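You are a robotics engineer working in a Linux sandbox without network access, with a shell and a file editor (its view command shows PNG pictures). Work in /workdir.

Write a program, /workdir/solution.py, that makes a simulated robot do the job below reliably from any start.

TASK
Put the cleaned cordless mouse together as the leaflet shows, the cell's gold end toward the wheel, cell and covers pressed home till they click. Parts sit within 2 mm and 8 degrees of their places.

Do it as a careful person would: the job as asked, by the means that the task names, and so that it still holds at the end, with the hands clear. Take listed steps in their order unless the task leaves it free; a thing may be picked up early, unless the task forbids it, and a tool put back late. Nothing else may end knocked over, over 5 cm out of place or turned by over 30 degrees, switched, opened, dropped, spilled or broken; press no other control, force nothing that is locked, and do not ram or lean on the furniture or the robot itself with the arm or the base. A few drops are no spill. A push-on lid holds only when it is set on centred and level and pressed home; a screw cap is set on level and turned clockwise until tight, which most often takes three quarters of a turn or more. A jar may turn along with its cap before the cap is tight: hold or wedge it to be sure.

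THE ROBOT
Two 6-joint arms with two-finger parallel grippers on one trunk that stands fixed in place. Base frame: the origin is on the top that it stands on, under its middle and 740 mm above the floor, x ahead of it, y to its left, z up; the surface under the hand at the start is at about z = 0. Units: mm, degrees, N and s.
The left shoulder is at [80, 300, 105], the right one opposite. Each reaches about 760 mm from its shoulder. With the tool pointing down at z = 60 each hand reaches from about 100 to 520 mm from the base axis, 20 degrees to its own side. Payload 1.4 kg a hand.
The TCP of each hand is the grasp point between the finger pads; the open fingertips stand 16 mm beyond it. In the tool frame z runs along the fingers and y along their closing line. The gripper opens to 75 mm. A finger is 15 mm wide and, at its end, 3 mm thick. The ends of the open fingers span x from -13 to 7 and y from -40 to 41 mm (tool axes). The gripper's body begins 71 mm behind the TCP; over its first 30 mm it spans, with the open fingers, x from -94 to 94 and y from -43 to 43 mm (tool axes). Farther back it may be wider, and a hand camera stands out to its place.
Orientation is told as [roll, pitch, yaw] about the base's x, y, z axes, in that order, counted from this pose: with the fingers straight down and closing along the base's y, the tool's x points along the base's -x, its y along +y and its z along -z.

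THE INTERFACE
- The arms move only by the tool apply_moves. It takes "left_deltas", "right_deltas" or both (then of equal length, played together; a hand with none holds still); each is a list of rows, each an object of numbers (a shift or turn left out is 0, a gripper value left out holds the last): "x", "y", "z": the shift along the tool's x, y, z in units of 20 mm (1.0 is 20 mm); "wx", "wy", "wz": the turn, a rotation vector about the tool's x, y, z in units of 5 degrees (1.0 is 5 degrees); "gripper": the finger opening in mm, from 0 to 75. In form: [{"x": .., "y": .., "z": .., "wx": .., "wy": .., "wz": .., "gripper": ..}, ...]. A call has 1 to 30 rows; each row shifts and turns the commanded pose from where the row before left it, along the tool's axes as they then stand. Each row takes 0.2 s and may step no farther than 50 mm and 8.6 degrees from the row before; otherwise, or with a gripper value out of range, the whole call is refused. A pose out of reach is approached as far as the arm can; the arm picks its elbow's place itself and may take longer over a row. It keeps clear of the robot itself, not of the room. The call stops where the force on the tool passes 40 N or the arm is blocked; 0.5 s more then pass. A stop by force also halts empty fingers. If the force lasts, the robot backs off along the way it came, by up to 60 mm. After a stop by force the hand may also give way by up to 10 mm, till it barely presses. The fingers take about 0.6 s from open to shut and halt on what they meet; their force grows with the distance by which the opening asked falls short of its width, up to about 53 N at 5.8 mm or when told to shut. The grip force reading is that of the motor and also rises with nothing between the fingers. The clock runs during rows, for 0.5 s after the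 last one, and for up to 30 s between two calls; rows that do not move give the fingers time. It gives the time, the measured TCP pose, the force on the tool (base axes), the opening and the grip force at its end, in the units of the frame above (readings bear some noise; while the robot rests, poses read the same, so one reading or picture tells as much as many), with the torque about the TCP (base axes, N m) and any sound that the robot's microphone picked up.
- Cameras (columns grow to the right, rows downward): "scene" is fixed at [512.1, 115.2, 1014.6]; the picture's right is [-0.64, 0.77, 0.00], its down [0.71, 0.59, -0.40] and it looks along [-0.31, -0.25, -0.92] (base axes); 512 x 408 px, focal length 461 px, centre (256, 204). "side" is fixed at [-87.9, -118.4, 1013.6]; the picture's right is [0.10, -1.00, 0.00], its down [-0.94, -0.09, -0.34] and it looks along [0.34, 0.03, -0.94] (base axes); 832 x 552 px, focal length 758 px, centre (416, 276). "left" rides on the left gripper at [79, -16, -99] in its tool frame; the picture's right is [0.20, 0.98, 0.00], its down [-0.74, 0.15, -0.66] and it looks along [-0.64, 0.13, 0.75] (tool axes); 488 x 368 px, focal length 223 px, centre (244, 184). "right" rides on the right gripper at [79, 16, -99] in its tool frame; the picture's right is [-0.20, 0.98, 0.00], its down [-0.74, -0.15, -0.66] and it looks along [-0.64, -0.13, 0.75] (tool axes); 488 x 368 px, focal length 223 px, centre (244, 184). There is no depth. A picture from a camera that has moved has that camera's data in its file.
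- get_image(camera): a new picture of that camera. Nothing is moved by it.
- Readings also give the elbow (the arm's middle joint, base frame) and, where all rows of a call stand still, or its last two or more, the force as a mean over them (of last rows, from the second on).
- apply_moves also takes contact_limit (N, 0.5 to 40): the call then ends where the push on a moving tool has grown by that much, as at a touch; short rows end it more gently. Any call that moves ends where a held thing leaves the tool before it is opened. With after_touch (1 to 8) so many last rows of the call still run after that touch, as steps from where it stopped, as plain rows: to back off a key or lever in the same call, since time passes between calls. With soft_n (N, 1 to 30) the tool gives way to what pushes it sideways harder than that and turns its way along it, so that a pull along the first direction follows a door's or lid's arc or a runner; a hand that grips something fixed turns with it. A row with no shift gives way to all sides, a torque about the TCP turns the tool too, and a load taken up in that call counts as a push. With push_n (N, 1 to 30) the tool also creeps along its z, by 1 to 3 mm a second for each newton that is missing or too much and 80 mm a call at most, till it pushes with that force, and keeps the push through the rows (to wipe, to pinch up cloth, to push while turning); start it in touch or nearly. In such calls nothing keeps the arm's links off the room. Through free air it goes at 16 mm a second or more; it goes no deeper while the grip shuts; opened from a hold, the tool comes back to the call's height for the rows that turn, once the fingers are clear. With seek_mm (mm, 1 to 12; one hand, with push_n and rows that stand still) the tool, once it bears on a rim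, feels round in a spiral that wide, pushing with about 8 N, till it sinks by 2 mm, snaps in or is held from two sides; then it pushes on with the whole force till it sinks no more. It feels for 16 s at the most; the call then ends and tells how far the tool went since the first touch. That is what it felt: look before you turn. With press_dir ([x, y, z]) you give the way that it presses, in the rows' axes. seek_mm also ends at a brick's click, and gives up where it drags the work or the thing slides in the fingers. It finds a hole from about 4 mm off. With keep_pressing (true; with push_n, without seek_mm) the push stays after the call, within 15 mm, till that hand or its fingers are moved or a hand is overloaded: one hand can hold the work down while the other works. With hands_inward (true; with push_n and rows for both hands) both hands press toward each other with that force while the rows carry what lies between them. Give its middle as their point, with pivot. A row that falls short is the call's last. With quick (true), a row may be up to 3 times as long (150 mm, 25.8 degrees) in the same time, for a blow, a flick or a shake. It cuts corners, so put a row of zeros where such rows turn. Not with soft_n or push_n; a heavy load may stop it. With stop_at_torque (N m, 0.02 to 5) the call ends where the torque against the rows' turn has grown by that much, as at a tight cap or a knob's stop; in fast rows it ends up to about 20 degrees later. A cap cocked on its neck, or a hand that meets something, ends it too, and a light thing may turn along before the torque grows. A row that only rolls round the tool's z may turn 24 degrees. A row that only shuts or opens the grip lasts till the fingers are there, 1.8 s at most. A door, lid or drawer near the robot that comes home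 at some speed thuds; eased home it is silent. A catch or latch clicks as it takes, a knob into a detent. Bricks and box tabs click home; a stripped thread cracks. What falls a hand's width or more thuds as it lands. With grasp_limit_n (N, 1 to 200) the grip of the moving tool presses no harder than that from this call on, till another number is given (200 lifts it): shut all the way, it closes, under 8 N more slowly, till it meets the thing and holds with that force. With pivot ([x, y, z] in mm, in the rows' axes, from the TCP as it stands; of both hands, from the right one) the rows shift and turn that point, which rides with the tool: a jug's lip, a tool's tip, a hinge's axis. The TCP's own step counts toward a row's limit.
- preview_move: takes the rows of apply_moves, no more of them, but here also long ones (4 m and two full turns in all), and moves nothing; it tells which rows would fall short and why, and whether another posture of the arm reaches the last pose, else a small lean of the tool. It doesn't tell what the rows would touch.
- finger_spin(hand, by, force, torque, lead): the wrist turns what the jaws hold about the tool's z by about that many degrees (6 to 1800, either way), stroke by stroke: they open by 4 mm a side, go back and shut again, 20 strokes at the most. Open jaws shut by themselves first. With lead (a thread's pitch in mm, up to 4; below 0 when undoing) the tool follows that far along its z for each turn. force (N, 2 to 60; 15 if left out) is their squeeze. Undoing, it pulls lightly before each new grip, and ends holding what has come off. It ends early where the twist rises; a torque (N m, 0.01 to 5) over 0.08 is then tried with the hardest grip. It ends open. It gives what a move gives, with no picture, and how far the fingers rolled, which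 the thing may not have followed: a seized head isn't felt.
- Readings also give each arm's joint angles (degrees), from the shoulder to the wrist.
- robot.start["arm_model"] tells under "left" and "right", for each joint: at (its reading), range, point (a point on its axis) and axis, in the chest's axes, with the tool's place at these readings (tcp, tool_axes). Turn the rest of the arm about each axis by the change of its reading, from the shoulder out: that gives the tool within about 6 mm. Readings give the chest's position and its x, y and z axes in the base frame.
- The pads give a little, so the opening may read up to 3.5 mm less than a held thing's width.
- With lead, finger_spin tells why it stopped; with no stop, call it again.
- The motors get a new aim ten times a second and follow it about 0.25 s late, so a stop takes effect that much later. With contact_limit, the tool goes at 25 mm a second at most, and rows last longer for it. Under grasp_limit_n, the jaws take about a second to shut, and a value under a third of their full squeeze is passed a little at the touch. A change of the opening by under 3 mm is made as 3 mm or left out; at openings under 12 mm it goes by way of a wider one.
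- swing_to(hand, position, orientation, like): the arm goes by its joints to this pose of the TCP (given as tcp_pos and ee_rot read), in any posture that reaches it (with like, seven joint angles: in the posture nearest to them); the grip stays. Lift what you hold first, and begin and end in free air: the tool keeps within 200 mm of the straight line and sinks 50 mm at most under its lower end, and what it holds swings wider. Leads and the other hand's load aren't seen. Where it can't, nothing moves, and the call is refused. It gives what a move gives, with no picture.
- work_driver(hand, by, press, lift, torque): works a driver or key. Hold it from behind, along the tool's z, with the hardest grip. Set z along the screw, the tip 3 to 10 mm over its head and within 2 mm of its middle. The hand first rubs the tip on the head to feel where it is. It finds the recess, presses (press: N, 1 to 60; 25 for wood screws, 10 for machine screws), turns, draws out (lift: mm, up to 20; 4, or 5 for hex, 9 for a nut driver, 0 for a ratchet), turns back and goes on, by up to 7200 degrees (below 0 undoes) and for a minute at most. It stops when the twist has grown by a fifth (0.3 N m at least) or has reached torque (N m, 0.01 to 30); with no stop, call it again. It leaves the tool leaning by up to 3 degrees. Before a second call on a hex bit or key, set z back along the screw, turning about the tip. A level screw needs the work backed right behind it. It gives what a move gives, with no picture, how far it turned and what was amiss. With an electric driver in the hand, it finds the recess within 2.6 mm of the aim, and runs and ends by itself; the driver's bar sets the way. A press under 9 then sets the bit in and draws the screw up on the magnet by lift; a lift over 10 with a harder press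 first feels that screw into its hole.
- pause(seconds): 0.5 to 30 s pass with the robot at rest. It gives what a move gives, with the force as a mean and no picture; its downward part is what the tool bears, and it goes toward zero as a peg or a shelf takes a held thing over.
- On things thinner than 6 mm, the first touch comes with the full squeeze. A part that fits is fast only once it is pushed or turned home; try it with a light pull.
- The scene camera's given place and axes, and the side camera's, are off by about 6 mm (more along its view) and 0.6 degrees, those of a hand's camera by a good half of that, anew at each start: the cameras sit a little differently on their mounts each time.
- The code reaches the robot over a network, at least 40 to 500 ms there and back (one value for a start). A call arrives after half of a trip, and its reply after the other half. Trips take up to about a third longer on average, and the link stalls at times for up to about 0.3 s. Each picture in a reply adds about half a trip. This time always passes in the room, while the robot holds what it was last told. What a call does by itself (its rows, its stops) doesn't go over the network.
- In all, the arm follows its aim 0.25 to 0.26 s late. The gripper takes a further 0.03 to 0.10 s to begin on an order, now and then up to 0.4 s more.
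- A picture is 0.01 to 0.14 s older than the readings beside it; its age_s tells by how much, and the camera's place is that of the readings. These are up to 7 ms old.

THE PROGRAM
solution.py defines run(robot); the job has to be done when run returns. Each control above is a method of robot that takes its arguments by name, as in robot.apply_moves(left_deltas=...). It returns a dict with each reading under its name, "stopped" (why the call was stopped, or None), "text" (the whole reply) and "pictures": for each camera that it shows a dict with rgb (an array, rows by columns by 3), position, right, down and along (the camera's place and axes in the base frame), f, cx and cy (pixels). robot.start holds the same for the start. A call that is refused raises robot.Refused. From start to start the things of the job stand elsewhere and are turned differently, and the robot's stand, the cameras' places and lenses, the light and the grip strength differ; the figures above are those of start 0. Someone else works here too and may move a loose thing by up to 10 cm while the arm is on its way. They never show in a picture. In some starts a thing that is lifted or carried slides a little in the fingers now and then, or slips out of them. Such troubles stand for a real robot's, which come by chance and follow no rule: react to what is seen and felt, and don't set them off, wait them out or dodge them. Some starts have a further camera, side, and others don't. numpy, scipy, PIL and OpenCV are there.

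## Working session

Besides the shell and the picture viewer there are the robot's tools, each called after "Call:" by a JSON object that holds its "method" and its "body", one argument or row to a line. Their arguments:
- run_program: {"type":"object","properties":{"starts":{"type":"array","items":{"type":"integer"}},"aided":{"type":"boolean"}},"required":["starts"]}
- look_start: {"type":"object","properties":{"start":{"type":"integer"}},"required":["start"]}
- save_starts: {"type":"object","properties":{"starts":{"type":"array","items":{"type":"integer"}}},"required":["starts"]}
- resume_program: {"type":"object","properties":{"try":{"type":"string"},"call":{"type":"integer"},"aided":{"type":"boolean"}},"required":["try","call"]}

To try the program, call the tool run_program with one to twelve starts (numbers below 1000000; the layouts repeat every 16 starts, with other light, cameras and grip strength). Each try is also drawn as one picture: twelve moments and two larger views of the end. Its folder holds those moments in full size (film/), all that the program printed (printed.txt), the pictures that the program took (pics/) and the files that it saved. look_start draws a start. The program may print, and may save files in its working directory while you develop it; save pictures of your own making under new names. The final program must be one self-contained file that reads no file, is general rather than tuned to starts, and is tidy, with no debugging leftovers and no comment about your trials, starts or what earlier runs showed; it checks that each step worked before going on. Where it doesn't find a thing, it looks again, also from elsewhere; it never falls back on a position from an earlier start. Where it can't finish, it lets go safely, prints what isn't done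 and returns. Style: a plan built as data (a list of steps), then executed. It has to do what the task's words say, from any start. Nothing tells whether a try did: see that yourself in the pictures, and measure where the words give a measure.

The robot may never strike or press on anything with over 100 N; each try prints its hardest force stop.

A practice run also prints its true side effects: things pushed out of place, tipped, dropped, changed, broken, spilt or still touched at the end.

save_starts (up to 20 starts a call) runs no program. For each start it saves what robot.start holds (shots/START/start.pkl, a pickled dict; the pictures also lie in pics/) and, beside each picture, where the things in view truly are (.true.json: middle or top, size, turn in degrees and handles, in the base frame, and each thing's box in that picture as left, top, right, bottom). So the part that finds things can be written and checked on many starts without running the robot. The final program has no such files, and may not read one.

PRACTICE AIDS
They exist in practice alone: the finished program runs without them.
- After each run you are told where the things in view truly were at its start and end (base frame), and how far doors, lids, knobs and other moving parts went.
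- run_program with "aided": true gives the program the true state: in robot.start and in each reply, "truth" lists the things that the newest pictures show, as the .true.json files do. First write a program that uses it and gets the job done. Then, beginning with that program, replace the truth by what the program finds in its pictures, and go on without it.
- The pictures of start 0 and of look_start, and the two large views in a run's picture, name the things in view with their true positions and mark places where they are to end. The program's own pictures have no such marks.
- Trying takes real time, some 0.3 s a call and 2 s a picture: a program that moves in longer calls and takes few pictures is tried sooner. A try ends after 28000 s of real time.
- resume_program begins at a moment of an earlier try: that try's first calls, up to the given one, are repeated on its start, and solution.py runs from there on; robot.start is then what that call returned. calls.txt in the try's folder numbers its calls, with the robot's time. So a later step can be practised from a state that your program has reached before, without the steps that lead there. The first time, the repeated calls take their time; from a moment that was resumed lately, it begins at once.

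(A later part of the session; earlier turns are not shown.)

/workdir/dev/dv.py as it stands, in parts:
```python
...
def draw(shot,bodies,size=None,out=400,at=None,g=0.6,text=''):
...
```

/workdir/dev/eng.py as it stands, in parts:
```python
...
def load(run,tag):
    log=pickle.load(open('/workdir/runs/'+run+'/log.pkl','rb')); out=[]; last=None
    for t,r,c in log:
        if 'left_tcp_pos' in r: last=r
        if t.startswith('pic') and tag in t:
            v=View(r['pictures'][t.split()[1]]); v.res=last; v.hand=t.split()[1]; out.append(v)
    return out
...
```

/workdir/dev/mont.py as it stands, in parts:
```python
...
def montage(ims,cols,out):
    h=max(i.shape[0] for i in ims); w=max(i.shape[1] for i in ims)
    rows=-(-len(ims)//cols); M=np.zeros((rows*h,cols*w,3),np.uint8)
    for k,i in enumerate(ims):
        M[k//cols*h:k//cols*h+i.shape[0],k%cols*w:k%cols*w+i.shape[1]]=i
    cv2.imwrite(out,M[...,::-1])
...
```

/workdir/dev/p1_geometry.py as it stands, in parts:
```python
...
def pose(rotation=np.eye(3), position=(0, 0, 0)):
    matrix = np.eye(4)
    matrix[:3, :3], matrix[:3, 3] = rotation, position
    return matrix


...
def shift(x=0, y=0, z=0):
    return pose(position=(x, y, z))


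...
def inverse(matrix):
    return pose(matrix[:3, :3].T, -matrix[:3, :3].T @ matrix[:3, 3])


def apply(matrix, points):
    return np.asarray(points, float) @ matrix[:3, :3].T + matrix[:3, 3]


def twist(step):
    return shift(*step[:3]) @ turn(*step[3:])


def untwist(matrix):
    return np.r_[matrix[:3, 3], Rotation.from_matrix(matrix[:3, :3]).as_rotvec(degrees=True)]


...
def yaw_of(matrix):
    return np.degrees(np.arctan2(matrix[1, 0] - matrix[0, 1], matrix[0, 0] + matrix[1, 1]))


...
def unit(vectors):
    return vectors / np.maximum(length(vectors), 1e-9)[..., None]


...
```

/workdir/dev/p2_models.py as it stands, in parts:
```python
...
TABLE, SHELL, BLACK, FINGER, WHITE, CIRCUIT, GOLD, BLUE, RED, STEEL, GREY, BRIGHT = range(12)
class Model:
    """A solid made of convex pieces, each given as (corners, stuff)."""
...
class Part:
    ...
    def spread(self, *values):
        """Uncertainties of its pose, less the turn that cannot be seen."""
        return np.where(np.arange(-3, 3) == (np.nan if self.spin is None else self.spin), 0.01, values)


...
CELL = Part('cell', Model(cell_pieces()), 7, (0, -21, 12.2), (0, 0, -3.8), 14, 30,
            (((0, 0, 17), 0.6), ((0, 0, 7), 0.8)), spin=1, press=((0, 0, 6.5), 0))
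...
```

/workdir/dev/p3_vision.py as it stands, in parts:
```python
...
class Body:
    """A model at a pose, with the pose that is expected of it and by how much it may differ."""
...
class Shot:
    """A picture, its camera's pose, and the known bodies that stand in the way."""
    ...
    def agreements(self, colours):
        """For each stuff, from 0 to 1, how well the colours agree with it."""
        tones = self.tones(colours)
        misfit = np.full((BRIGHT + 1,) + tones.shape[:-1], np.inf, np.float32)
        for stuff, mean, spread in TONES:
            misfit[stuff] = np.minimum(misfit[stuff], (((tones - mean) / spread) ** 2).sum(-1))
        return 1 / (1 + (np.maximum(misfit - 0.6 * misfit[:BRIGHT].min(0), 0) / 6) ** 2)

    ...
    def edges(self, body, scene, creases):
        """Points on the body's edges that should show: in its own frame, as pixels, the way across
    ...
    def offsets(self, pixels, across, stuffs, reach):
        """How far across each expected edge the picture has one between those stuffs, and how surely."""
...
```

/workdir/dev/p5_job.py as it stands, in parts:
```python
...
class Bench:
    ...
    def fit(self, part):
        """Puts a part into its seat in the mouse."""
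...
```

View /workdir/runs/012_start3/film.png

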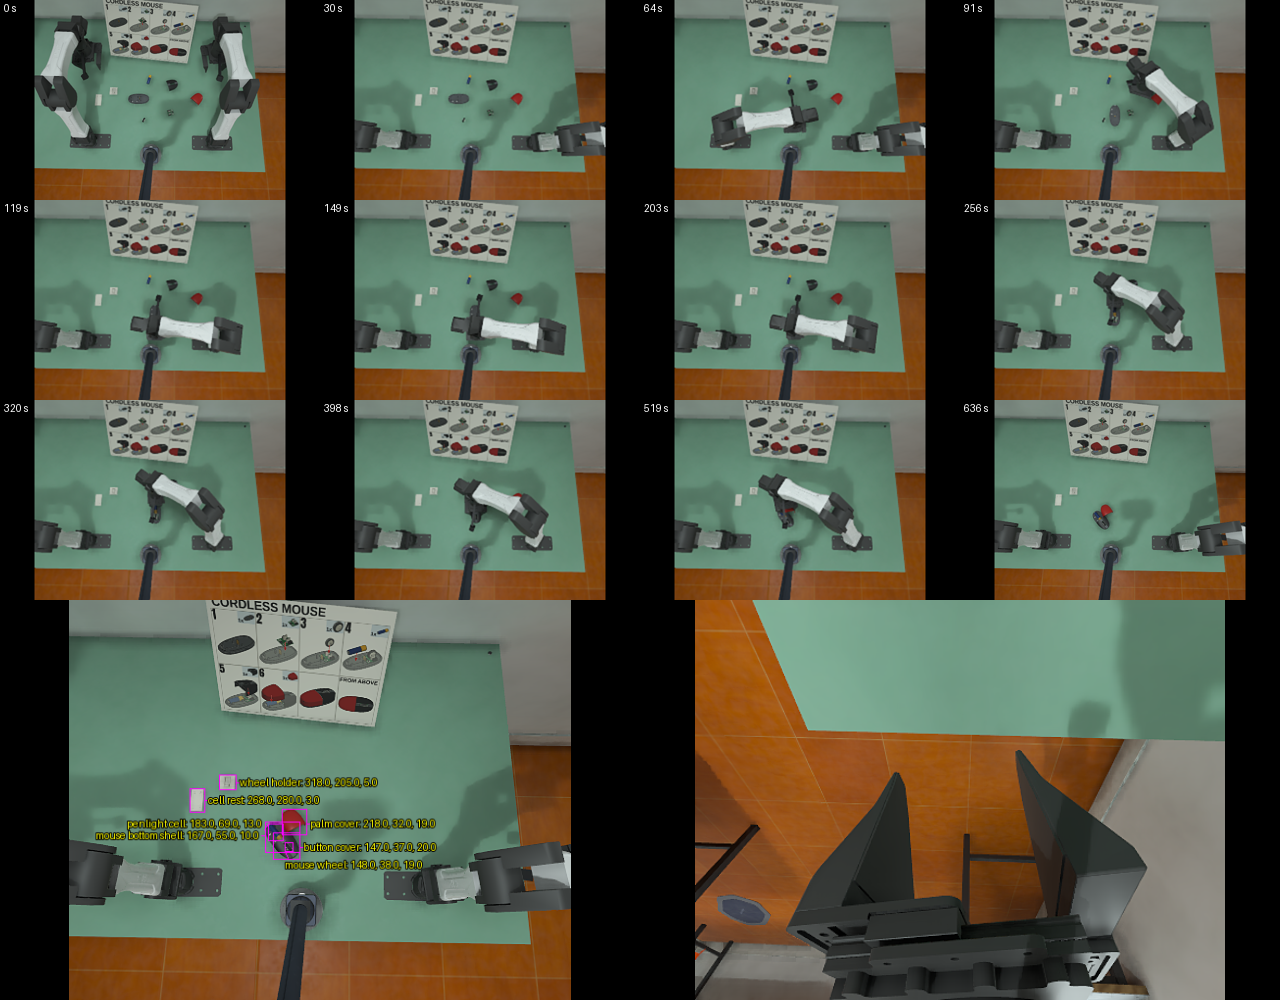

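```bash
cd /workdir/runs/012_start3; ls; ls film pics | head -40; wc notes.txt calls.txt; cat ../../dev/mont.py; python3 - <<'E'
import pickle
s,C,N=pickle.load(open('log.pkl','rb'))
print(s.keys())
import collections
print(collections.Counter(c[0] for c in C))
ks=collections.Counter(k for c in C if isinstance(c[2],dict) for k in c[2])
print(ks)
for i,c in enumerate(C):
    if isinstance(c[2],dict) and ('sound' in c[2]['text'] or 'thud' in c[2]['text'] or 'click' in c[2]['text']): print(i,c[2]['text'][:600])
print(C[100][2]['text'])
print([ (i,list(c[2]['pictures'])) for i,c in enumerate(C[:30])])
E
```

```text
calls.txt
film
film.png
log.pkl
notes.txt
pics
printed.txt
solution.py
film:
00_0s.png
01_30s.png
02_64s.png
03_91s.png
04_119s.png
05_149s.png
06_203s.png
07_256s.png
08_320s.png
09_398s.png
10_519s.png
11_636s.png

pics:
000_left.json
000_left.png
000_right.json
000_right.png
000_scene.json
000_scene.png
000_side.json
000_side.png
007_scene.json
007_scene.png
013_left.json
013_left.png
016_left.json
016_left.png
018_left.json
018_left.png
041_right.json
041_right.png
044_right.json
044_right.png
046_right.json
046_right.png
048_right.json
048_right.png
055_right.json
  188  2272 11227 notes.txt
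  375  1500  8701 calls.txt
  563  3772 19928 total
import sys,pickle,cv2,numpy as np
def pics(run,tag=''):
    log=pickle.load(open(run+'/log.pkl','rb'))
    return [(t,r['pictures'][t.split()[1]]) for t,r,c in log if t.startswith('pic') and tag in t]
def montage(ims,cols,out):
    h=max(i.shape[0] for i in ims); w=max(i.shape[1] for i in ims)
    rows=-(-len(ims)//cols); M=np.zeros((rows*h,cols*w,3),np.uint8)
    for k,i in enumerate(ims):
        M[k//cols*h:k//cols*h+i.shape[0],k%cols*w:k%cols*w+i.shape[1]]=i
    cv2.imwrite(out,M[...,::-1])
if __name__=='__main__':
    P=pics(sys.argv[1],sys.argv[2]); sc=float(sys.argv[3]); cols=int(sys.argv[4]); crop=eval(sys.argv[5]) if len(sys.argv)>5 else None
    g=float(sys.argv[6]) if len(sys.argv)>6 else 1
    ims=[]
    for t,p in P:
        im=p['rgb']
        if crop: im=im[crop[1]:crop[3],crop[0]:crop[2]]
        im=(255*(im/255)**g).astype(np.uint8)
        ims.append(cv2.resize(im,None,fx=sc,fy=sc,interpolation=cv2.INTER_CUBIC))
    montage(ims,cols,'/workdir/w/a.png')
dict_keys(['stopped', 'text', 'time', 'left_tcp_pos', 'left_ee_rot', 'left_force', 'left_torque', 'left_grip_width', 'left_grip_force', 'left_joint angles', 'left_elbow', 'right_tcp_pos', 'right_ee_rot', 'right_force', 'right_torque', 'right_grip_width', 'right_grip_force', 'right_joint angles', 'right_elbow', 'chest position', 'chest axes', 'truth', 'pictures', 'arm_model'])
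Counter({'apply_moves': 272, 'get_image': 86, 'preview_move': 17})
Counter({'stopped': 375, 'text': 375, 'truth': 375, 'pictures': 375, 'time': 272, 'left_tcp_pos': 272, 'left_ee_rot': 272, 'left_force': 272, 'left_torque': 272, 'left_grip_width': 272, 'left_grip_force': 272, 'left_joint angles': 272, 'left_elbow': 272, 'right_tcp_pos': 272, 'right_ee_rot': 272, 'right_force': 272, 'right_torque': 272, 'right_grip_width': 272, 'right_grip_force': 272, 'right_joint angles': 272, 'right_elbow': 272, 'chest position': 272, 'chest axes': 272, "right joints allow a turn about the tool's z of": 257, 'taken': 86, 'left_mean force': 37, 'right_mean force': 37, 'every row is in reach': 17, "left joints allow a turn about the tool's z of": 15, 'heard': 2})
time: 212.7
left_tcp_pos: [79.6, 523.2, 120.6]
left_ee_rot: [-0.3, 0.2, 85.5]
left_force: [0.2, 0.1, -0.3]
left_mean force: [-0.22, 0.76, -0.07]
left_torque: [0.0, 0.02, -0.03]
left_grip_width: 66.9
left_grip_force: 0.0
left_joint angles: [-85.2, -0.7, 0.0, 106.3, 74.6, 89.7, 0.2]
left_elbow: [61.1, 316.8, 369.0]
right_tcp_pos: [379.4, 27.9, 74.5]
right_ee_rot: [-0.4, 0.3, 165.0]
right_force: [-0.4, 0.8, 1.4]
right_mean force: [-0.48, 0.7, 1.26]
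right_torque: [-0.03, 0.07, -0.02]
right_grip_width: 36.1
right_grip_force: 0.1
right_joint angles: [50.8, 38.3, 0.0, 64.9, 76.3, 90.1, -114.2]
right_elbow: [176.0, -158.1, 312.1]
right joints allow a turn about the tool's z of: [60.0, 0.0]
chest position: [-0.1, -0.0, 105.0]
chest axes: [[1.0, 0.0, 0.0], [0.0, 1.0, 0.0], [0.0, 0.0, 1.0]]
[(0, []), (1, []), (2, []), (3, []), (4, ['scene']), (5, []), (6, []), (7, []), (8, ['left']), (9, []), (10, ['left']), (11, []), (12, ['left']), (13, []), (14, []), (15, []), (16, []), (17, []), (18, []), (19, []), (20, []), (21, []), (22, []), (23, []), (24, []), (25, []), (26, []), (27, []), (28, ['right']), (29, [])]
```

```bash
cd /workdir/runs/012_start3; python3 - <<'E'
import pickle
s,C,N=pickle.load(open('log.pkl','rb'))
for i,c in enumerate(C):
    if 'heard' in c[2]: print(i,repr(c[2]['heard']),[l for l in c[2]['text'].splitlines() if 'heard' in l])
print(C[4][2]['text'], C[4][2]['taken'])
E
sed -n '/take cell/,$p' notes.txt | cut -c1-150 | head -135
```

```text
170 'snap' ['heard: snap']
221 'snap' ['heard: snap']
taken 
101 take cell right 1 0
102 spot cell 0.76 <380.8 18.5 9.1 yaw -111.2 tilt 1.2>
102 near [0.3 -9.0 -37.4 -0.3 0.4 -6.2]
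104 track cell 0.68 0.47 [-0.0 0.7 1.6 -0.9 0.0 0.5]
104 near [1.0 -2.7 -0.3 -0.3 0.0 0.4]
104 near [1.0 -2.7 -17.1 -0.3 0.0 0.4]
106 track cell 0.61 0.35 [0.4 0.6 0.7 0.1 0.0 0.2]
106 near [0.0 -0.1 0.0 -0.1 0.0 0.4]
107 gripped 13.30
112 spot mouse 0.82 <188.7 -0.4 11.2 yaw 84.7 tilt 5.5>
113 watch (0.72 0.80) (0.85 0.70) [0.0 -0.1 -0.0 -0.0 -0.1 -0.0] [0.4 1.0 0.6 -4.7 -0.0 -0.3]
113 station (0 0 17) [7.6 12.6 -19.0 4.9 7.4 0.2]
117 watch (0.79 0.75) (0.91 0.85) [-1.2 -0.6 0.9 0.4 0.9 -0.2] [0.2 0.2 0.3 0.1 0.0 0.7]
117 station (0 0 17) [1.2 -0.7 1.0 -0.5 0.4 -0.4]
123 watch (0.80 0.78) (0.90 0.87) [0.4 0.0 0.1 0.0 -0.2 0.1] [0.0 0.1 0.1 0.0 0.0 0.1]
123 station (0 0 17) [-0.0 0.4 1.4 -0.1 0.8 -0.4]
123 station (0 0 7) [-0.6 1.1 -8.5 -0.1 0.8 -0.4]
125 watch (0.77 0.76) (0.89 0.71) [-0.5 -0.8 -0.7 0.2 0.3 -0.3] [-0.0 1.1 1.6 1.3 0.0 -0.8]
125 station (0 0 7) [2.1 -0.2 -3.3 -0.3 -1.1 0.5]
133 watch (0.76 0.76) (0.89 0.72) [-0.0 -0.9 -0.5 -0.2 0.0 0.1] [0.0 0.3 0.4 0.4 0.0 -0.1]
133 station (0 0 7) [2.4 -0.7 -2.1 -0.4 -1.5 -0.1]
141 watch (0.75 0.78) (0.89 0.74) [-0.6 -2.0 0.3 -0.3 0.1 -0.4] [0.0 -0.1 -0.1 -0.1 0.0 0.1]
141 station (0 0 7) [2.4 -0.8 -1.7 -0.1 -1.0 -0.0]
149 watch (0.72 0.77) (0.87 0.73) [-0.8 -2.3 0.0 0.0 -0.2 -0.7] [-0.0 -0.1 -0.1 -0.1 0.0 -0.0]
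149 station (0 0 7) [2.4 -0.9 -1.3 0.8 -0.2 0.1]
157 watch (0.71 0.75) (0.86 0.71) [-0.8 -2.1 -0.2 -0.1 -0.2 0.2] [-0.0 0.1 0.1 0.1 -0.0 -0.1]
157 station (0 0 7) [2.4 -1.0 -1.0 1.4 0.3 0.2]
162 watch (0.73 0.74) (0.88 0.76) [-0.9 -2.2 1.1 -0.1 0.2 0.3] [-0.0 -0.1 -0.2 0.0 0.0 0.1]
162 station (0 0 7) [2.3 -0.8 0.1 0.7 -0.9 0.3]
170 watch (0.73 0.63) (0.84 0.77) [-0.4 -4.5 0.6 -0.4 -0.4 0.9] [-0.0 -0.1 -0.1 -0.2 -0.0 -0.1]
172 watch (0.77 0.76) (0.84 0.71) [0.3 -0.5 -1.6 0.4 0.8 0.0] [0.1 -0.0 0.0 -0.2 0.0 0.3]
172 down [0.5 2.1 4.8 0.4 -1.3 0.2] 
175 watch (0.76 0.74) (0.82 0.72) [0.0 1.6 1.1 -0.0 0.2 0.3] [-0.0 -0.1 0.7 0.1 -0.0 -0.2]
175 leant 6 -1.70 [0.4 2.0 4.4 0.7 -1.3 0.0] 
178 watch (0.76 0.79) (0.82 0.70) [0.3 -0.1 -0.3 -0.0 -0.0 0.0] [0.1 0.2 0.5 0.8 -0.0 0.2]
178 leant 15 -3.50 [0.5 2.1 4.5 1.4 -1.2 0.3] 
181 watch (0.74 0.75) (0.83 0.75) [-0.7 -0.9 -0.3 0.1 -0.1 -0.0] [-0.0 -0.0 0.5 -0.5 -0.0 -0.2]
181 leant 28 -8.70 [0.5 2.1 4.7 0.6 -0.8 0.1] 
184 check [-0.4 -0.4 -0.3 1.4 0.4 -1.0] 0.88 0.80
187 take button cover right 1 0
188 spot button cover 0.66 <267.5 -101.9 0.3 yaw -151.8 tilt 4.6>
190 take button cover right 1 0
191 spot button cover 0.60 <263.9 -108.5 -0.6 yaw -151.3 tilt 4.8>
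191 near [-6.3 -11.4 -28.7 -1.5 0.6 0.6]
194 track button cover 0.55 0.73 [0.9 -0.9 3.5 -0.4 -0.0 0.0]
194 near [0.4 -4.3 -1.3 -0.3 0.7 0.0]
196 track button cover 0.56 0.72 [0.7 -0.3 1.3 0.3 -0.0 -0.2]
196 near [1.9 -1.4 1.4 0.9 -0.1 -0.1]
196 near [1.9 -1.4 -26.9 0.9 -0.1 -0.1]
198 track button cover 0.52 0.69 [0.5 -0.1 0.1 -0.6 0.0 0.2]
198 near [0.3 -1.1 1.0 -0.1 0.3 0.2]
199 gripped 53.60
204 spot mouse 0.73 <199.0 -8.6 9.9 yaw 85.3 tilt 4.3>
205 watch (0.68 0.79) (0.79 0.65) [-0.1 -0.0 -0.0 -0.1 0.0 0.1] [-0.0 0.4 0.3 -3.4 -0.4 -0.1]
205 station (0 0 28) [-0.6 -5.4 -5.4 4.0 5.2 0.3]
210 watch (0.65 0.66) (0.46 0.66) [-0.6 -1.3 0.7 0.3 -0.1 0.0] [0.0 -0.3 -0.3 -0.5 -0.2 0.2]
210 station (0 0 28) [0.8 -1.5 2.1 0.1 1.1 -0.3]
212 watch (0.65 0.65) (0.43 0.67) [-0.7 -1.6 -0.6 0.3 0.7 -0.3] [0.0 -0.1 -0.0 -0.4 -0.0 -0.0]
212 station (0 0 28) [2.4 -0.4 0.2 -0.7 0.7 0.1]
216 watch (0.67 0.69) (0.55 0.67) [0.7 -0.3 0.1 0.6 -0.1 0.1] [-0.0 -0.0 -0.0 -0.0 0.1 -0.0]
216 station (0 0 28) [1.0 0.5 0.6 -0.0 1.0 -0.2]
216 station (0 0.30 11) [-0.2 1.6 -16.3 -0.0 1.0 -0.2]
219 watch (0.65 0.62) (0.58 0.60) [-1.1 -0.1 -0.4 0.0 0.1 -0.2] [-0.1 0.4 0.4 1.1 0.7 -0.5]
219 station (0 0.30 11) [0.6 -0.4 -1.0 0.8 -1.2 -0.2]
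221 watch (0.67 0.64) (0.59 0.66) [1.5 0.6 0.4 -0.3 -0.2 0.0] [0.1 0.3 1.0 1.6 -0.2 0.2]
221 down [-1.7 -0.7 4.2 1.1 -0.1 0.4] 
224 watch (0.65 0.58) (0.42 0.58) [-1.5 -1.4 -0.5 0.5 0.3 0.4] [0.1 0.5 0.6 1.2 0.1 -0.3]
224 leant 6 -6.00 [-1.4 0.4 -0.1 1.4 0.3 -0.2] 
227 watch (0.70 0.63) (0.59 0.59) [-0.7 -0.5 0.1 -0.1 -0.3 1.0] [-0.1 -0.1 -0.2 -0.3 0.2 -0.1]
227 leant 15 -2.20 [-0.2 0.3 -0.5 1.1 0.7 -1.3] 
230 watch (0.72 0.67) (0.57 0.65) [0.1 -0.2 -0.3 -0.1 -0.0 0.2] [0.1 -0.1 0.1 -0.2 -0.4 0.3]
230 leant 28 -7.00 [-0.1 0.2 -0.5 0.7 0.4 -1.1] 
233 check [0.4 1.8 -0.0 0.4 -0.6 -1.5] 0.62 0.76
235 take palm cover right 1 0
236 spot palm cover 0.87 <287.1 -226.5 0.9 yaw 41.2 tilt 3.8>
236 near [7.6 1.8 -24.4 0.9 0.4 -7.2]
238 track palm cover 0.82 0.93 [-0.7 -0.8 0.2 -1.2 0.6 -0.7]
238 near [0.0 -1.6 0.2 -0.3 0.1 -0.8]
238 near [0.0 -1.6 -27.9 -0.3 0.1 -0.8]
241 track palm cover 0.77 0.82 [1.1 0.0 1.1 -0.5 -0.4 0.4]
241 near [-0.4 -0.3 1.2 0.1 -0.0 0.5]
242 gripped 52.80
246 spot mouse 0.56 <192.7 15.0 3.2 yaw 101.9 tilt 2.0>
247 watch (0.39 0.66) (0.41 0.17) [0.0 0.7 1.7 -0.2 -0.3 -0.6] [-0.3 1.3 -1.3 -2.8 -1.2 0.6]
247 station (0 -3 32) [-13.2 40.3 -9.6 2.7 4.6 13.7]
256 watch (0.43 0.54) (0.12 0.30) [3.6 2.4 -1.1 -0.3 0.3 -0.8] [0.3 1.5 -0.1 -2.3 -0.1 0.6]
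256 station (0 -3 32) [-4.6 33.3 -4.3 6.9 2.9 -2.7]
265 watch (0.49 0.42) (0.04 0.25) [1.7 0.6 -0.0 -0.1 0.2 -0.3] [0.2 -0.4 0.6 0.1 0.3 0.7]
265 station (0 -3 32) [7.3 18.6 -2.9 4.9 -2.3 -1.2]
274 watch (0.48 0.43) (0.05 0.22) [1.6 -0.2 -0.1 -0.0 0.2 -0.7] [-0.1 -0.1 0.2 -0.3 -0.0 -0.1]
274 station (0 -3 32) [8.0 14.1 -2.6 2.8 -1.2 -0.7]
283 watch (0.49 0.47) (0.03 0.18) [0.5 0.4 0.0 -0.0 0.0 -0.2] [0.1 -0.3 -0.5 -0.1 -0.3 0.1]
283 station (0 -3 32) [2.0 4.0 0.0 0.8 -0.3 -0.3]
291 watch (0.49 0.48) (0.02 0.18) [0.7 0.1 0.1 -0.0 0.1 -0.6] [0.1 -0.1 -0.2 0.0 -0.2 0.1]
291 station (0 -3 32) [1.1 1.7 0.8 0.1 -0.0 -0.7]
297 watch (0.49 0.50) (0.04 0.16) [1.0 1.1 -0.1 -0.1 0.1 0.1] [0.0 -0.0 0.0 -0.1 0.1 -0.0]
297 station (0 -3 32) [-0.8 1.2 -0.0 0.0 0.1 0.7]
299 watch (0.49 0.50) (0.02 0.16) [0.4 1.0 -0.1 -0.1 0.1 -0.1] [-0.0 -0.0 -0.1 -0.0 -0.0 0.1]
299 station (0 -1.20 8) [-2.6 0.7 -23.4 -0.3 -0.2 0.0]
308 watch (0.63 0.54) (0.01 0.19) [1.3 -0.4 -0.2 0.0 0.2 -0.4] [0.1 -0.6 0.9 -0.5 0.3 -0.4]
308 station (0 -1.20 8) [2.8 6.7 -2.4 3.1 -0.5 -1.0]
317 watch (0.64 0.55) (0.02 0.28) [1.6 -0.0 -0.2 -0.0 0.3 -0.7] [-0.0 -1.1 0.1 -1.4 -0.2 -0.1]
317 station (0 -1.20 8) [1.7 7.1 -2.0 0.4 -0.1 -0.6]
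326 watch (0.65 0.55) (0.01 0.22) [0.0 -0.1 -0.1 -0.0 0.0 -0.2] [0.1 -0.8 -1.1 -0.9 -0.0 0.1]
326 station (0 -1.20 8) [2.6 4.6 -0.8 1.0 -0.8 -0.1]
334 watch (0.65 0.55) (0.01 0.29) [0.8 0.3 -0.2 -0.1 0.1 -0.4] [-0.0 -0.5 -0.4 1.0 -0.3 -0.5]
334 station (0 -1.20 8) [1.9 2.7 -0.2 0.2 -2.0 -0.2]
342 watch (0.67 0.55) (0.03 0.24) [1.1 0.4 0.0 -0.0 0.1 -0.3] [-0.1 -1.4 0.5 -1.1 -0.1 -0.2]
342 station (0 -1.20 8) [0.1 2.7 -0.7 -0.3 -1.0 -0.2]
350 watch (0.67 0.52) (0.04 0.25) [1.1 0.8 -0.1 -0.1 0.1 -0.1] [0.1 -1.1 -0.1 4.3 -0.3 -0.4]
350 station (0 -1.20 8) [-0.6 -3.3 -0.6 -1.5 -5.8 0.7]
358 watch (0.70 0.54) (0.02 0.39) [0.5 0.6 -0.1 -0.1 0.1 -0.3] [0.5 -2.1 -0.5 -2.4 -0.1 0.6]
360 watch (0.69 0.53) (0.02 0.40) [0.8 0.5 -0.4 -0.1 0.1 -0.2] [0.1 -0.4 -0.3 -0.3 -0.8 0.3]
360 down [3.3 -4.4 8.3 -0.3 -2.6 -0.4] 
363 watch (0.69 0.53) (0.02 0.41) [0.8 0.5 -0.2 -0.1 0.1 -0.4] [0.3 -0.4 0.2 -1.3 -0.7 0.3]
363 leant 6 -2.50 [2.6 -5.4 8.4 -1.5 -3.4 0.5] 
366 watch (0.69 0.53) (0.02 0.38) [0.7 1.0 -0.0 -0.1 0.1 -0.2] [0.1 -0.8 1.1 -1.8 -0.1 0.1]
366 leant 15 -5.20 [2.2 -7.4 7.8 -3.1 -3.6 1.6] 
369 watch (0.68 0.54) (0.02 0.37) [1.4 0.5 -0.2 -0.1 0.1 -0.6] [-0.1 -1.0 1.6 0.6 -0.2 -0.5]
369 leant 28 -12.00 [1.5 -9.3 6.5 -2.4 -4.1 3.2] 
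372 check [-1.4 -1.3 1.0 1.0 -0.7 0.6] 0.04 0.14
375 cpu 86.28
```

```bash
cd /workdir/dev; cat > show.py <<'E'
"""show.py RUN call,call,... [size] [out] [cols] [raw]"""
import sys
from dv import *
def load(run):
    run=glob.glob(f'/workdir/runs/{run}*')[0]
    return pickle.load(open(run+'/log.pkl','rb'))
_m={}
def body(b):
    k=id(b[0])
    if k not in _m: _m[k]=Model(b[0])
    return Body(_m[k],b[1].copy(),b[2],b[3])
def shot_of(L,n):
    pic=list(L[1][n['pic']][2]['pictures'].values())[0]
    return Shot(pic,n['camera'],[body(b) for b in n['blockers']])
if __name__=='__main__':
    L=load(sys.argv[1]); calls=[int(x) for x in sys.argv[2].split(',')]
    size=float(sys.argv[3]) if len(sys.argv)>3 else 150; out=int(sys.argv[4]) if len(sys.argv)>4 else 400; cols=int(sys.argv[5]) if len(sys.argv)>5 else 3
    raw=len(sys.argv)>6
    ims=[]
    for n in L[2]:
        if n['call'] in calls and 'pic' in n:
            s=shot_of(L,n); bs=[body(b) for b in n['bodies']]
            if not bs: ims.append(cv2.resize(s.rgb.astype(np.uint8),(out,int(out*.75)))); continue
            at=apply(bs[-1].pose,bs[-1].model.points.mean(0))
            if raw: ims.append(draw(s,[],size,out,at=at,text=n['text'][:50]))
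            ims.append(draw(s,bs,size,out,at=at,text=n['text'][:50]))
    montage(ims,cols,'/workdir/w/a.png')
E
export OMP_NUM_THREADS=1 OPENBLAS_NUM_THREADS=1; python3 show.py 012 123,125,141,184 90 330 4 raw
```

```text
(no output)
```

View /workdir/w/a.png

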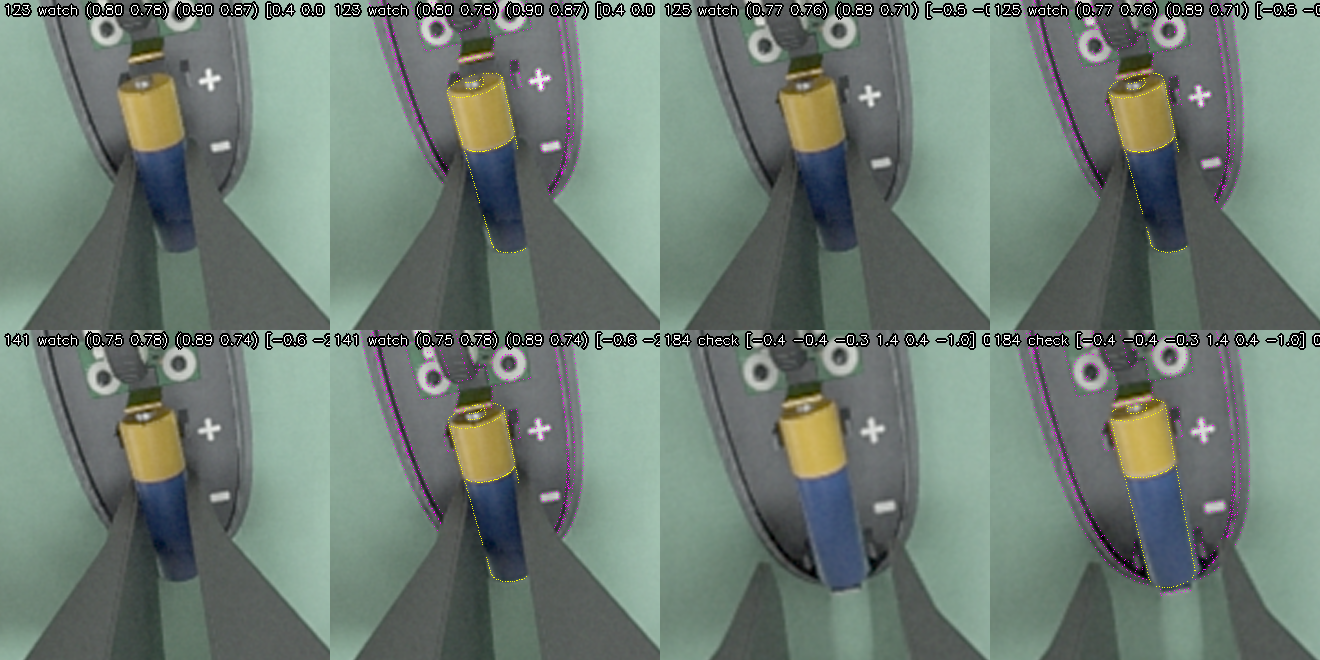

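```bash
cd /workdir/dev; cat > t_depth.py <<'E'
from show import *
L=load('012')
for n in L[2]:
    if n['call'] in (102,104,106,113,117,123,125,133,141,162,170,172,175,178,181,184) and 'pic' in n:
        s=shot_of(L,n); out=[]
        tool=s.blockers[0].pose
        for d in (-4,0,4):
            bs=[body(b) for b in n['bodies']]
            b=bs[-1]; ray=unit(b.pose[:3,3]-s.camera[:3,3])
            b.pose=shift(*ray*d)@b.pose; b.expected=None; b.spread=CELL.spread(9,9,9,6,6,6)
            for o in bs[:-1]: o.expected=None; o.spread=np.array([9,9,9,5,5,5.])
            s.fit(bs,(3,2,1.5,1.5,1.5,1.5))
            out.append(np.r_[(inverse(tool)@b.pose)[:3,3]])
            if d==0:
                rel=untwist(inverse(bs[0].pose@shift(*CELL.seat))@b.pose) if len(bs)>1 else ''
                sd=np.sqrt(np.diag(np.linalg.inv(b.information))); ax=(inverse(tool)@b.pose)[:3,1]; f=b.fit
        print(n['call'],n['kind'],*out,'axis',np.degrees(ax[1:]),'sd',sd[:3],'fit %.2f'%f,rel)
E
export OMP_NUM_THREADS=1 OPENBLAS_NUM_THREADS=1; python3 t_depth.py
```

```text
102 spot [ 3.45  9.13 65.18] [ 3.52  9.14 65.04] [ 3.36  9.16 65.36] axis [6.39 1.47] sd [0.23 0.47 1.  ] fit 0.89 
104 track [ 5.12  2.73 24.6 ] [ 5.06  2.7  24.8 ] [ 4.69  2.68 25.04] axis [-0.77  1.42] sd [0.15 0.49 0.87] fit 0.48 
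106 track [3.35 0.54 8.41] [3.32 0.53 8.45] [2.12 0.29 9.97] axis [-0.23  0.22] sd [0.23 0.5  0.67] fit 0.36 
113 watch [1.89 0.51 9.37] [1.88 0.52 9.39] [1.86 0.51 9.42] axis [-0.2   4.88] sd [0.1  0.23 0.41] fit 0.71 [-11.64   7.54  36.54  -7.94   4.17   0.62]
117 watch [3.38 0.74 7.47] [2.17 0.54 8.98] [2.19 0.55 8.95] axis [-0.44  4.58] sd [0.09 0.2  0.36] fit 0.85 [ 0.46  1.31 16.02 -0.31 -0.59  0.51]
123 watch [3.41 0.55 7.44] [2.18 0.54 8.97] [2.21 0.55 8.93] axis [-0.49  4.6 ] sd [0.1  0.2  0.35] fit 0.86 [-0.44 -0.13 15.6  -0.75 -0.1   0.44]
125 watch [3.58 0.54 7.23] [3.59 0.54 7.23] [3.6  0.53 7.21] axis [0.44 3.15] sd [0.14 0.34 0.5 ] fit 0.71 [ 0.2   2.53 10.45  1.22 -0.26 -0.64]
133 watch [3.8  0.56 6.94] [3.76 0.56 7.01] [3.76 0.57 7.  ] axis [0.46 2.89] sd [0.14 0.33 0.48] fit 0.74 [ 0.54  2.65  8.99  1.6  -0.32 -0.03]
141 watch [3.65 0.55 7.12] [3.65 0.55 7.13] [3.62 0.55 7.16] axis [0.41 3.01] sd [0.13 0.33 0.48] fit 0.74 [ 0.6   2.52  8.5   1.1  -0.03 -0.06]
162 watch [3.5  0.49 7.34] [3.51 0.49 7.34] [3.5  0.47 7.35] axis [0.41 2.94] sd [0.14 0.34 0.5 ] fit 0.78 [ 0.57  2.35  6.66  0.75  0.75 -0.43]
170 watch [3.32 0.46 7.52] [3.38 0.47 7.44] [3.36 0.46 7.46] axis [0.35 3.12] sd [0.16 0.37 0.55] fit 0.77 [ 0.36  2.24  5.97 -0.41  0.92 -0.15]
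172 watch [3.27 0.55 7.46] [3.25 0.53 7.51] [3.24 0.53 7.53] axis [0.07 3.49] sd [0.17 0.38 0.56] fit 0.75 [ 0.51  2.07  4.75  0.32 -1.34  0.32]
175 watch [3.31 0.44 6.65] [3.28 0.45 6.6 ] [3.29 0.42 6.74] axis [0.44 3.63] sd [0.15 0.35 0.53] fit 0.75 [ 0.36  1.99  4.51  0.41 -1.34 -0.08]
178 watch [3.64 0.66 5.97] [3.68 0.63 5.93] [3.52 0.54 6.11] axis [0.21 2.37] sd [0.19 0.47 0.65] fit 0.69 [ 0.51  2.34  4.79  1.6  -1.2   0.17]
181 watch [3.46 0.59 5.63] [3.41 0.59 5.68] [3.35 0.54 5.79] axis [0.22 3.24] sd [0.17 0.42 0.62] fit 0.76 [ 0.5   2.1   4.68  0.5  -0.82  0.22]
184 check [ 4.31 -0.95 43.44] [ 4.25 -0.97 43.56] [ 3.98 -1.09 44.12] axis [0.58 2.22] sd [0.12 0.44 0.82] fit 0.84 [ 0.5   1.93  5.75  0.82  0.46 -0.1 ]
```

```bash
cd /workdir/runs/012_start3; ls -l --time-style=full-iso pics/*.png | awk '{print $7,$9}' | sed -n '1p;5p;10p;20p;30p;50p;70p;90p'; head -20 calls.txt; grep -h -A12 'penlight cell' /workdir/shots/3/pics/000_scene.true.json | tr -d '\n ' | cut -c1-400; echo; python3 - <<'E'
import json,glob
for n in (3,4,7):
    d=json.load(open(f'/workdir/shots/{n}/pics/000_scene.true.json'))
    d=d if isinstance(d,list) else d.get('things',d)
    for t in d:
        if t['centre'][1]<440: print(n,{k:v for k,v in t.items() if k!='box'})
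E
```

```text
00:00:00.000000000 pics/000_left.png
00:00:00.000000000 pics/007_scene.png
00:00:00.000000000 pics/044_right.png
00:00:00.000000000 pics/091_right.png
00:00:00.000000000 pics/121_right.png
00:00:00.000000000 pics/217_right.png
00:00:00.000000000 pics/284_right.png
00:00:00.000000000 pics/417_right.png
1 0.8 s preview_move
2 6.2 s apply_moves
3 6.3 s preview_move
4 11.7 s apply_moves
5 11.8 s get_image
6 30.5 s preview_move
7 37.1 s apply_moves
8 40.5 s apply_moves
9 40.6 s get_image
10 43.6 s apply_moves
11 43.7 s get_image
12 46.4 s apply_moves
13 46.5 s get_image
14 50.2 s apply_moves
15 52.8 s apply_moves
16 52.9 s preview_move
17 58.9 s apply_moves
18 61.5 s apply_moves
19 64.3 s apply_moves
20 66.8 s apply_moves
{"time_s":0.0,"things":[{"name":"mousebottomshell","centre":[278.0,72.0,10.0],"size":[54.0,108.0,19.0],"yaw":-178.0,"tilt":0,"foot_top_z":[0.0,19.0],"box":[191,191,234,212]},{"name":"mouseboard","centre":[208.0,-94.0,8.0],"size":[30.0,30.0,16.0],"yaw":15.0,"tilt":0,"foot_top_z":[0.0,16.0],"box":[270,223,285,237]},{"name":"mousewheel","centre":[166.0,41.0,12.0],"size":[17.0,24.0,24.0],"yaw":65.0,"t

3 {'name': 'mouse bottom shell', 'centre': [278.0, 72.0, 10.0], 'size': [54.0, 108.0, 19.0], 'yaw': -178.0, 'tilt': 0, 'foot_top_z': [0.0, 19.0]}
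3 {'name': 'mouse board', 'centre': [208.0, -94.0, 8.0], 'size': [30.0, 30.0, 16.0], 'yaw': 15.0, 'tilt': 0, 'foot_top_z': [0.0, 16.0]}
3 {'name': 'mouse wheel', 'centre': [166.0, 41.0, 12.0], 'size': [17.0, 24.0, 24.0], 'yaw': 65.0, 'tilt': 0, 'foot_top_z': [0.0, 24.0]}
3 {'name': 'penlight cell', 'centre': [383.0, 21.0, 7.0], 'size': [14.0, 50.0, 14.0], 'yaw': -104.0, 'tilt': 0, 'foot_top_z': [0.0, 14.0]}
3 {'name': 'button cover', 'centre': [357.0, -104.0, 14.0], 'size': [54.0, 54.0, 29.0], 'yaw': -161.0, 'tilt': 0, 'foot_top_z': [0.0, 29.0]}
3 {'name': 'palm cover', 'centre': [285.0, -233.0, 15.0], 'size': [54.0, 54.0, 29.0], 'yaw': 48.0, 'tilt': 0, 'foot_top_z': [0.0, 29.0]}
3 {'name': 'wheel holder', 'centre': [318.0, 205.0, 5.0], 'size': [40.0, 40.0, 10.0], 'yaw': -90.0, 'tilt': 0, 'foot_top_z': [0.0, 10.0]}
3 {'name': 'cell rest', 'centre': [268.0, 280.0, 3.0], 'size': [32.0, 60.0, 6.0], 'yaw': -90.0, 'tilt': 0, 'foot_top_z': [0.0, 6.0]}
3 {'name': 'leaflet', 'centre': [596.0, 17.0, 133.0], 'size': [420.0, 193.0, 265.0], 'yaw': -96.0, 'tilt': 0, 'foot_top_z': [0.0, 265.0]}
4 {'name': 'mouse bottom shell', 'centre': [232.0, -50.0, 10.0], 'size': [54.0, 108.0, 19.0], 'yaw': 178.0, 'tilt': 0, 'foot_top_z': [0.0, 19.0]}
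4 {'name': 'mouse board', 'centre': [167.0, 295.0, 8.0], 'size': [30.0, 30.0, 16.0], 'yaw': 85.0, 'tilt': 0, 'foot_top_z': [0.0, 16.0]}
4 {'name': 'mouse wheel', 'centre': [191.0, 83.0, 12.0], 'size': [17.0, 24.0, 24.0], 'yaw': 69.0, 'tilt': 0, 'foot_top_z': [0.0, 24.0]}
4 {'name': 'penlight cell', 'centre': [321.0, 42.0, 7.0], 'size': [14.0, 50.0, 14.0], 'yaw': -95.0, 'tilt': 0, 'foot_top_z': [0.0, 14.0]}
4 {'name': 'button cover', 'centre': [332.0, -63.0, 14.0], 'size': [54.0, 54.0, 29.0], 'yaw': 149.0, 'tilt': 0, 'foot_top_z': [0.0, 29.0]}
4 {'name': 'palm cover', 'centre': [280.0, -232.0, 15.0], 'size': [54.0, 54.0, 29.0], 'yaw': -111.0, 'tilt': 0, 'foot_top_z': [0.0, 29.0]}
4 {'name': 'wheel holder', 'centre': [318.0, 205.0, 5.0], 'size': [40.0, 40.0, 10.0], 'yaw': -90.0, 'tilt': 0, 'foot_top_z': [0.0, 10.0]}
4 {'name': 'cell rest', 'centre': [268.0, 280.0, 3.0], 'size': [32.0, 60.0, 6.0], 'yaw': -90.0, 'tilt': 0, 'foot_top_z': [0.0, 6.0]}
4 {'name': 'leaflet', 'centre': [550.0, -4.0, 133.0], 'size': [420.0, 193.0, 265.0], 'yaw': -98.0, 'tilt': 0, 'foot_top_z': [0.0, 265.0]}
7 {'name': 'mouse bottom shell', 'centre': [205.0, -246.0, 10.0], 'size': [54.0, 108.0, 19.0], 'yaw': 57.0, 'tilt': 0, 'foot_top_z': [0.0, 19.0]}
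7 {'name': 'mouse board', 'centre': [188.0, 162.0, 8.0], 'size': [30.0, 30.0, 16.0], 'yaw': -103.0, 'tilt': 0, 'foot_top_z': [0.0, 16.0]}
7 {'name': 'mouse wheel', 'centre': [192.0, -40.0, 12.0], 'size': [17.0, 24.0, 24.0], 'yaw': 97.0, 'tilt': 0, 'foot_top_z': [0.0, 24.0]}
7 {'name': 'penlight cell', 'centre': [280.0, 48.0, 7.0], 'size': [14.0, 50.0, 14.0], 'yaw': 66.0, 'tilt': 0, 'foot_top_z': [0.0, 14.0]}
7 {'name': 'button cover', 'centre': [114.0, 6.0, 14.0], 'size': [54.0, 54.0, 29.0], 'yaw': -133.0, 'tilt': 0, 'foot_top_z': [0.0, 29.0]}
7 {'name': 'palm cover', 'centre': [368.0, 0.0, 15.0], 'size': [54.0, 54.0, 29.0], 'yaw': 179.0, 'tilt': 0, 'foot_top_z': [0.0, 29.0]}
7 {'name': 'wheel holder', 'centre': [268.0, 205.0, 5.0], 'size': [40.0, 40.0, 10.0], 'yaw': -90.0, 'tilt': 0, 'foot_top_z': [0.0, 10.0]}
7 {'name': 'cell rest', 'centre': [218.0, 280.0, 3.0], 'size': [32.0, 60.0, 6.0], 'yaw': -90.0, 'tilt': 0, 'foot_top_z': [0.0, 6.0]}
7 {'name': 'leaflet', 'centre': [557.0, 70.0, 133.0], 'size': [420.0, 193.0, 265.0], 'yaw': -91.0, 'tilt': 0, 'foot_top_z': [0.0, 265.0]}
```

```bash
cd /workdir/dev; export OMP_NUM_THREADS=1 OPENBLAS_NUM_THREADS=1; python3 show.py 012 204,210,219,233,246,256 170 400 3
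```

```text
(no output)
```

View /workdir/w/a.png

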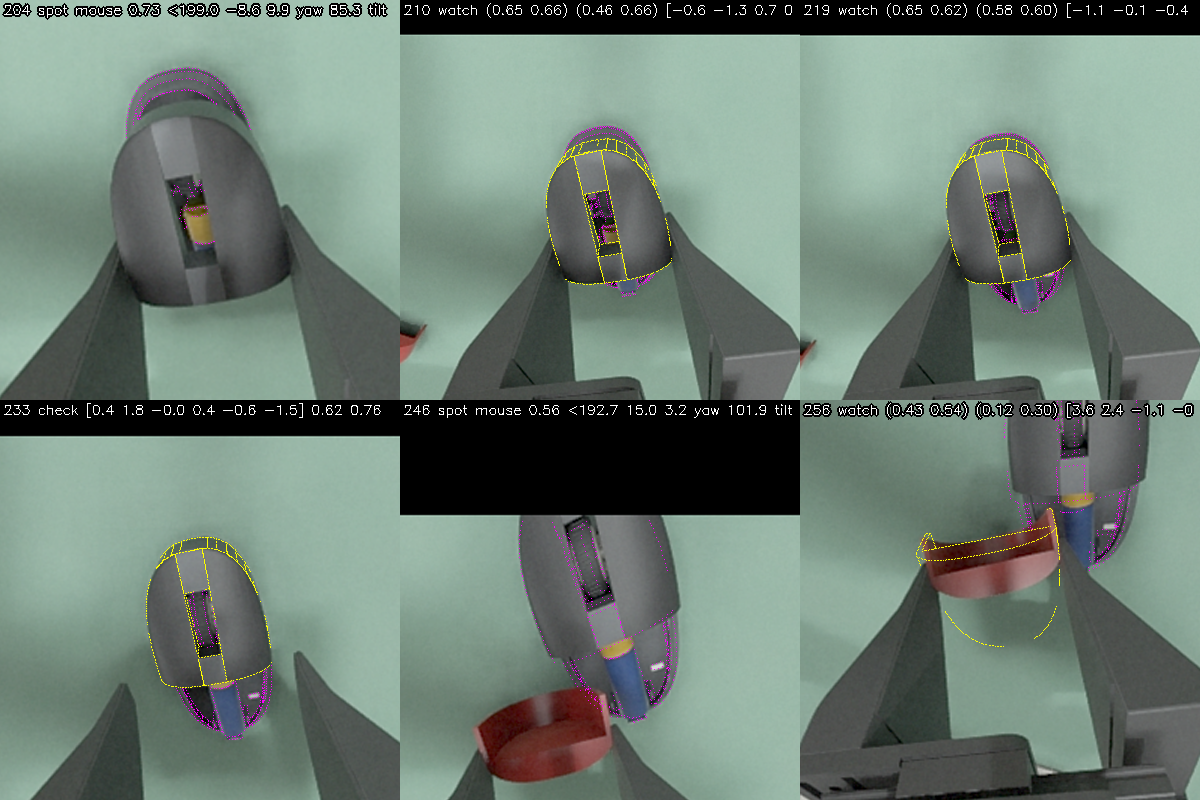

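```bash
cd /workdir/dev; cat > t_a.py <<'E'
from show import *
L=load('012')
def tool(r,s='right'): return pose(Rotation.from_euler('xyz',r[s+'_ee_rot'],degrees=True).as_matrix(),r[s+'_tcp_pos'])@np.diag([-1.,1,-1,1])
T=tool(L[1][242][2]); print(T[:3,3])
for row in L[1][244][1]['right_deltas']:
    T=T@twist(np.array([row.get(k,0) for k in('x','y','z','wx','wy','wz')])*(20,20,20,5,5,5)); print(T[:3,3].round(),round(yaw_of(T@np.diag([-1.,1,-1,1]))),end='; ')
print()
# residuals of a seated cell
for n in L[2]:
    if n['call'] in (172,181,184,233,246) and 'pic' in n:
      for g in (1,2.2):
        s=shot_of(L,n); bs=[body(b) for b in n['bodies']]
        if g!=1: s.rgb=(255*(s.rgb/255)**g).astype(np.float32); s.table=255*(s.table/255)**g; ag=s.agreements; s0=shot_of(L,n); s.agreements=lambda c,s0=s0:s0.agreements(255*(np.maximum(c,0)/255)**(1/g))
        if n['call']>200: continue
        m=bs[0]; m.expected=None; m.spread=np.array([9,9,9,5,5,5.]); s.fit(bs,(2,1.5,1.5))
        c=Body(CELL.model,m.pose@shift(0.2,-21,12.4))
        p,px,ac,st=s.edges(c,[m,c]+s.blockers,True); f,sure,_=s.offsets(px,ac,st,2.5)
        own=np.where(np.isin(st[0],(GOLD,BLUE)),1,-1)
        out=f*own
        for name,sel in dict(goldL=(p[:,1]>10)&(p[:,1]<23.5)&(p[:,0]<0),goldR=(p[:,1]>10)&(p[:,1]<23.5)&(p[:,0]>0),blueL=(p[:,1]<9)&(p[:,1]>-24.5)&(p[:,0]<0),blueR=(p[:,1]<9)&(p[:,1]>-24.5)&(p[:,0]>0),rear=(p[:,1]<-24.9)&(abs(p[:,0])<5)).items():
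            sel=sel&(sure>.1); print(name,'%.2f'%np.median(out[sel]) if sel.any() else '-',end=' ')
        for name,sel in dict(band=(abs(p[:,1]-9.3)<.01)&(abs(p[:,0])<5),frontTop=(abs(p[:,1]-24)<.01)&(abs(p[:,0])<5)&(p[:,2]>3)).items():
            sel=sel&(sure>.1); print(name,'%.2f'%np.median((f*np.sign(ac[:,1]))[sel]) if sel.any() else '-',end=' ')
        print(n['call'],g,m.pose[:3,3])
E
export OMP_NUM_THREADS=1 OPENBLAS_NUM_THREADS=1; python3 t_a.py
```

```text
[ 276.5 -216.1   59.8]
[ 276. -216.   58.] -50; [ 276. -216.   58.] -50; [ 276. -216.   61.] -50; [ 276. -216.   62.] -50; [ 276. -216.   63.] -50; [ 274. -212.   56.] -47; [ 276. -205.   56.] -45; [ 277. -189.   58.] -41; [ 277. -168.   60.] -36; [ 275. -143.   61.] -31; [ 269. -116.   63.] -25; [259. -88.  63.] -19; [247. -62.  64.] -13; [235. -41.  64.] -8; [223. -25.  63.] -5; [215. -15.  63.] -2; [212. -11.  63.] -2; [212. -11.  63.] -2; [212. -11.  63.] -2; 
goldL 1.14 goldR -0.08 blueL 0.66 blueR 0.49 rear 1.79 band 0.60 frontTop -1.64 172 1 [204.04  -6.4    9.93]
goldL 0.90 goldR -0.22 blueL 1.40 blueR - rear 1.78 band 0.43 frontTop -1.39 172 2.2 [204.01  -6.39  10.01]
goldL 1.25 goldR -0.08 blueL 0.62 blueR 0.48 rear 1.53 band 0.64 frontTop -0.92 181 1 [203.51  -6.74  10.54]
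goldL 0.95 goldR -0.21 blueL 0.64 blueR - rear 1.76 band 0.44 frontTop -0.59 181 2.2 [203.47  -6.74  10.64]
goldL 0.92 goldR -0.04 blueL 0.51 blueR -0.11 rear 1.54 band 0.59 frontTop -0.59 184 1 [201.81  -5.05  11.78]
goldL 0.55 goldR -0.19 blueL 0.62 blueR 0.30 rear 1.62 band 0.42 frontTop -0.43 184 2.2 [201.76  -5.04  11.88]
```

```bash
cd /workdir/dev; cat > t_a.py <<'E'
from show import *
L=load('012'); ims=[]
for n in L[2]:
    if n['call'] in (184,) and 'pic' in n:
        s=shot_of(L,n); bs=[body(b) for b in n['bodies']]
        m=bs[0]; m.expected=None; m.spread=np.array([9,9,9,5,5,5.]); s.fit(bs,(2,1.5,1.5))
        c=Body(CELL.model,m.pose@shift(0.2,-21,12.4))
        ims+=[draw(s,[],62,640,at=c.pose[:3,3]),draw(s,[m,c],62,640,at=c.pose[:3,3])]
        print(inverse(m.pose)@s.camera)
montage(ims,2,'/workdir/w/a.png')
E
export OMP_NUM_THREADS=1 OPENBLAS_NUM_THREADS=1; python3 t_a.py
```

```text
[[  0.98  -0.15  -0.12  16.95]
 [ -0.2   -0.77  -0.61  47.31]
 [  0.     0.62  -0.79 167.72]
 [  0.     0.     0.     1.  ]]
```

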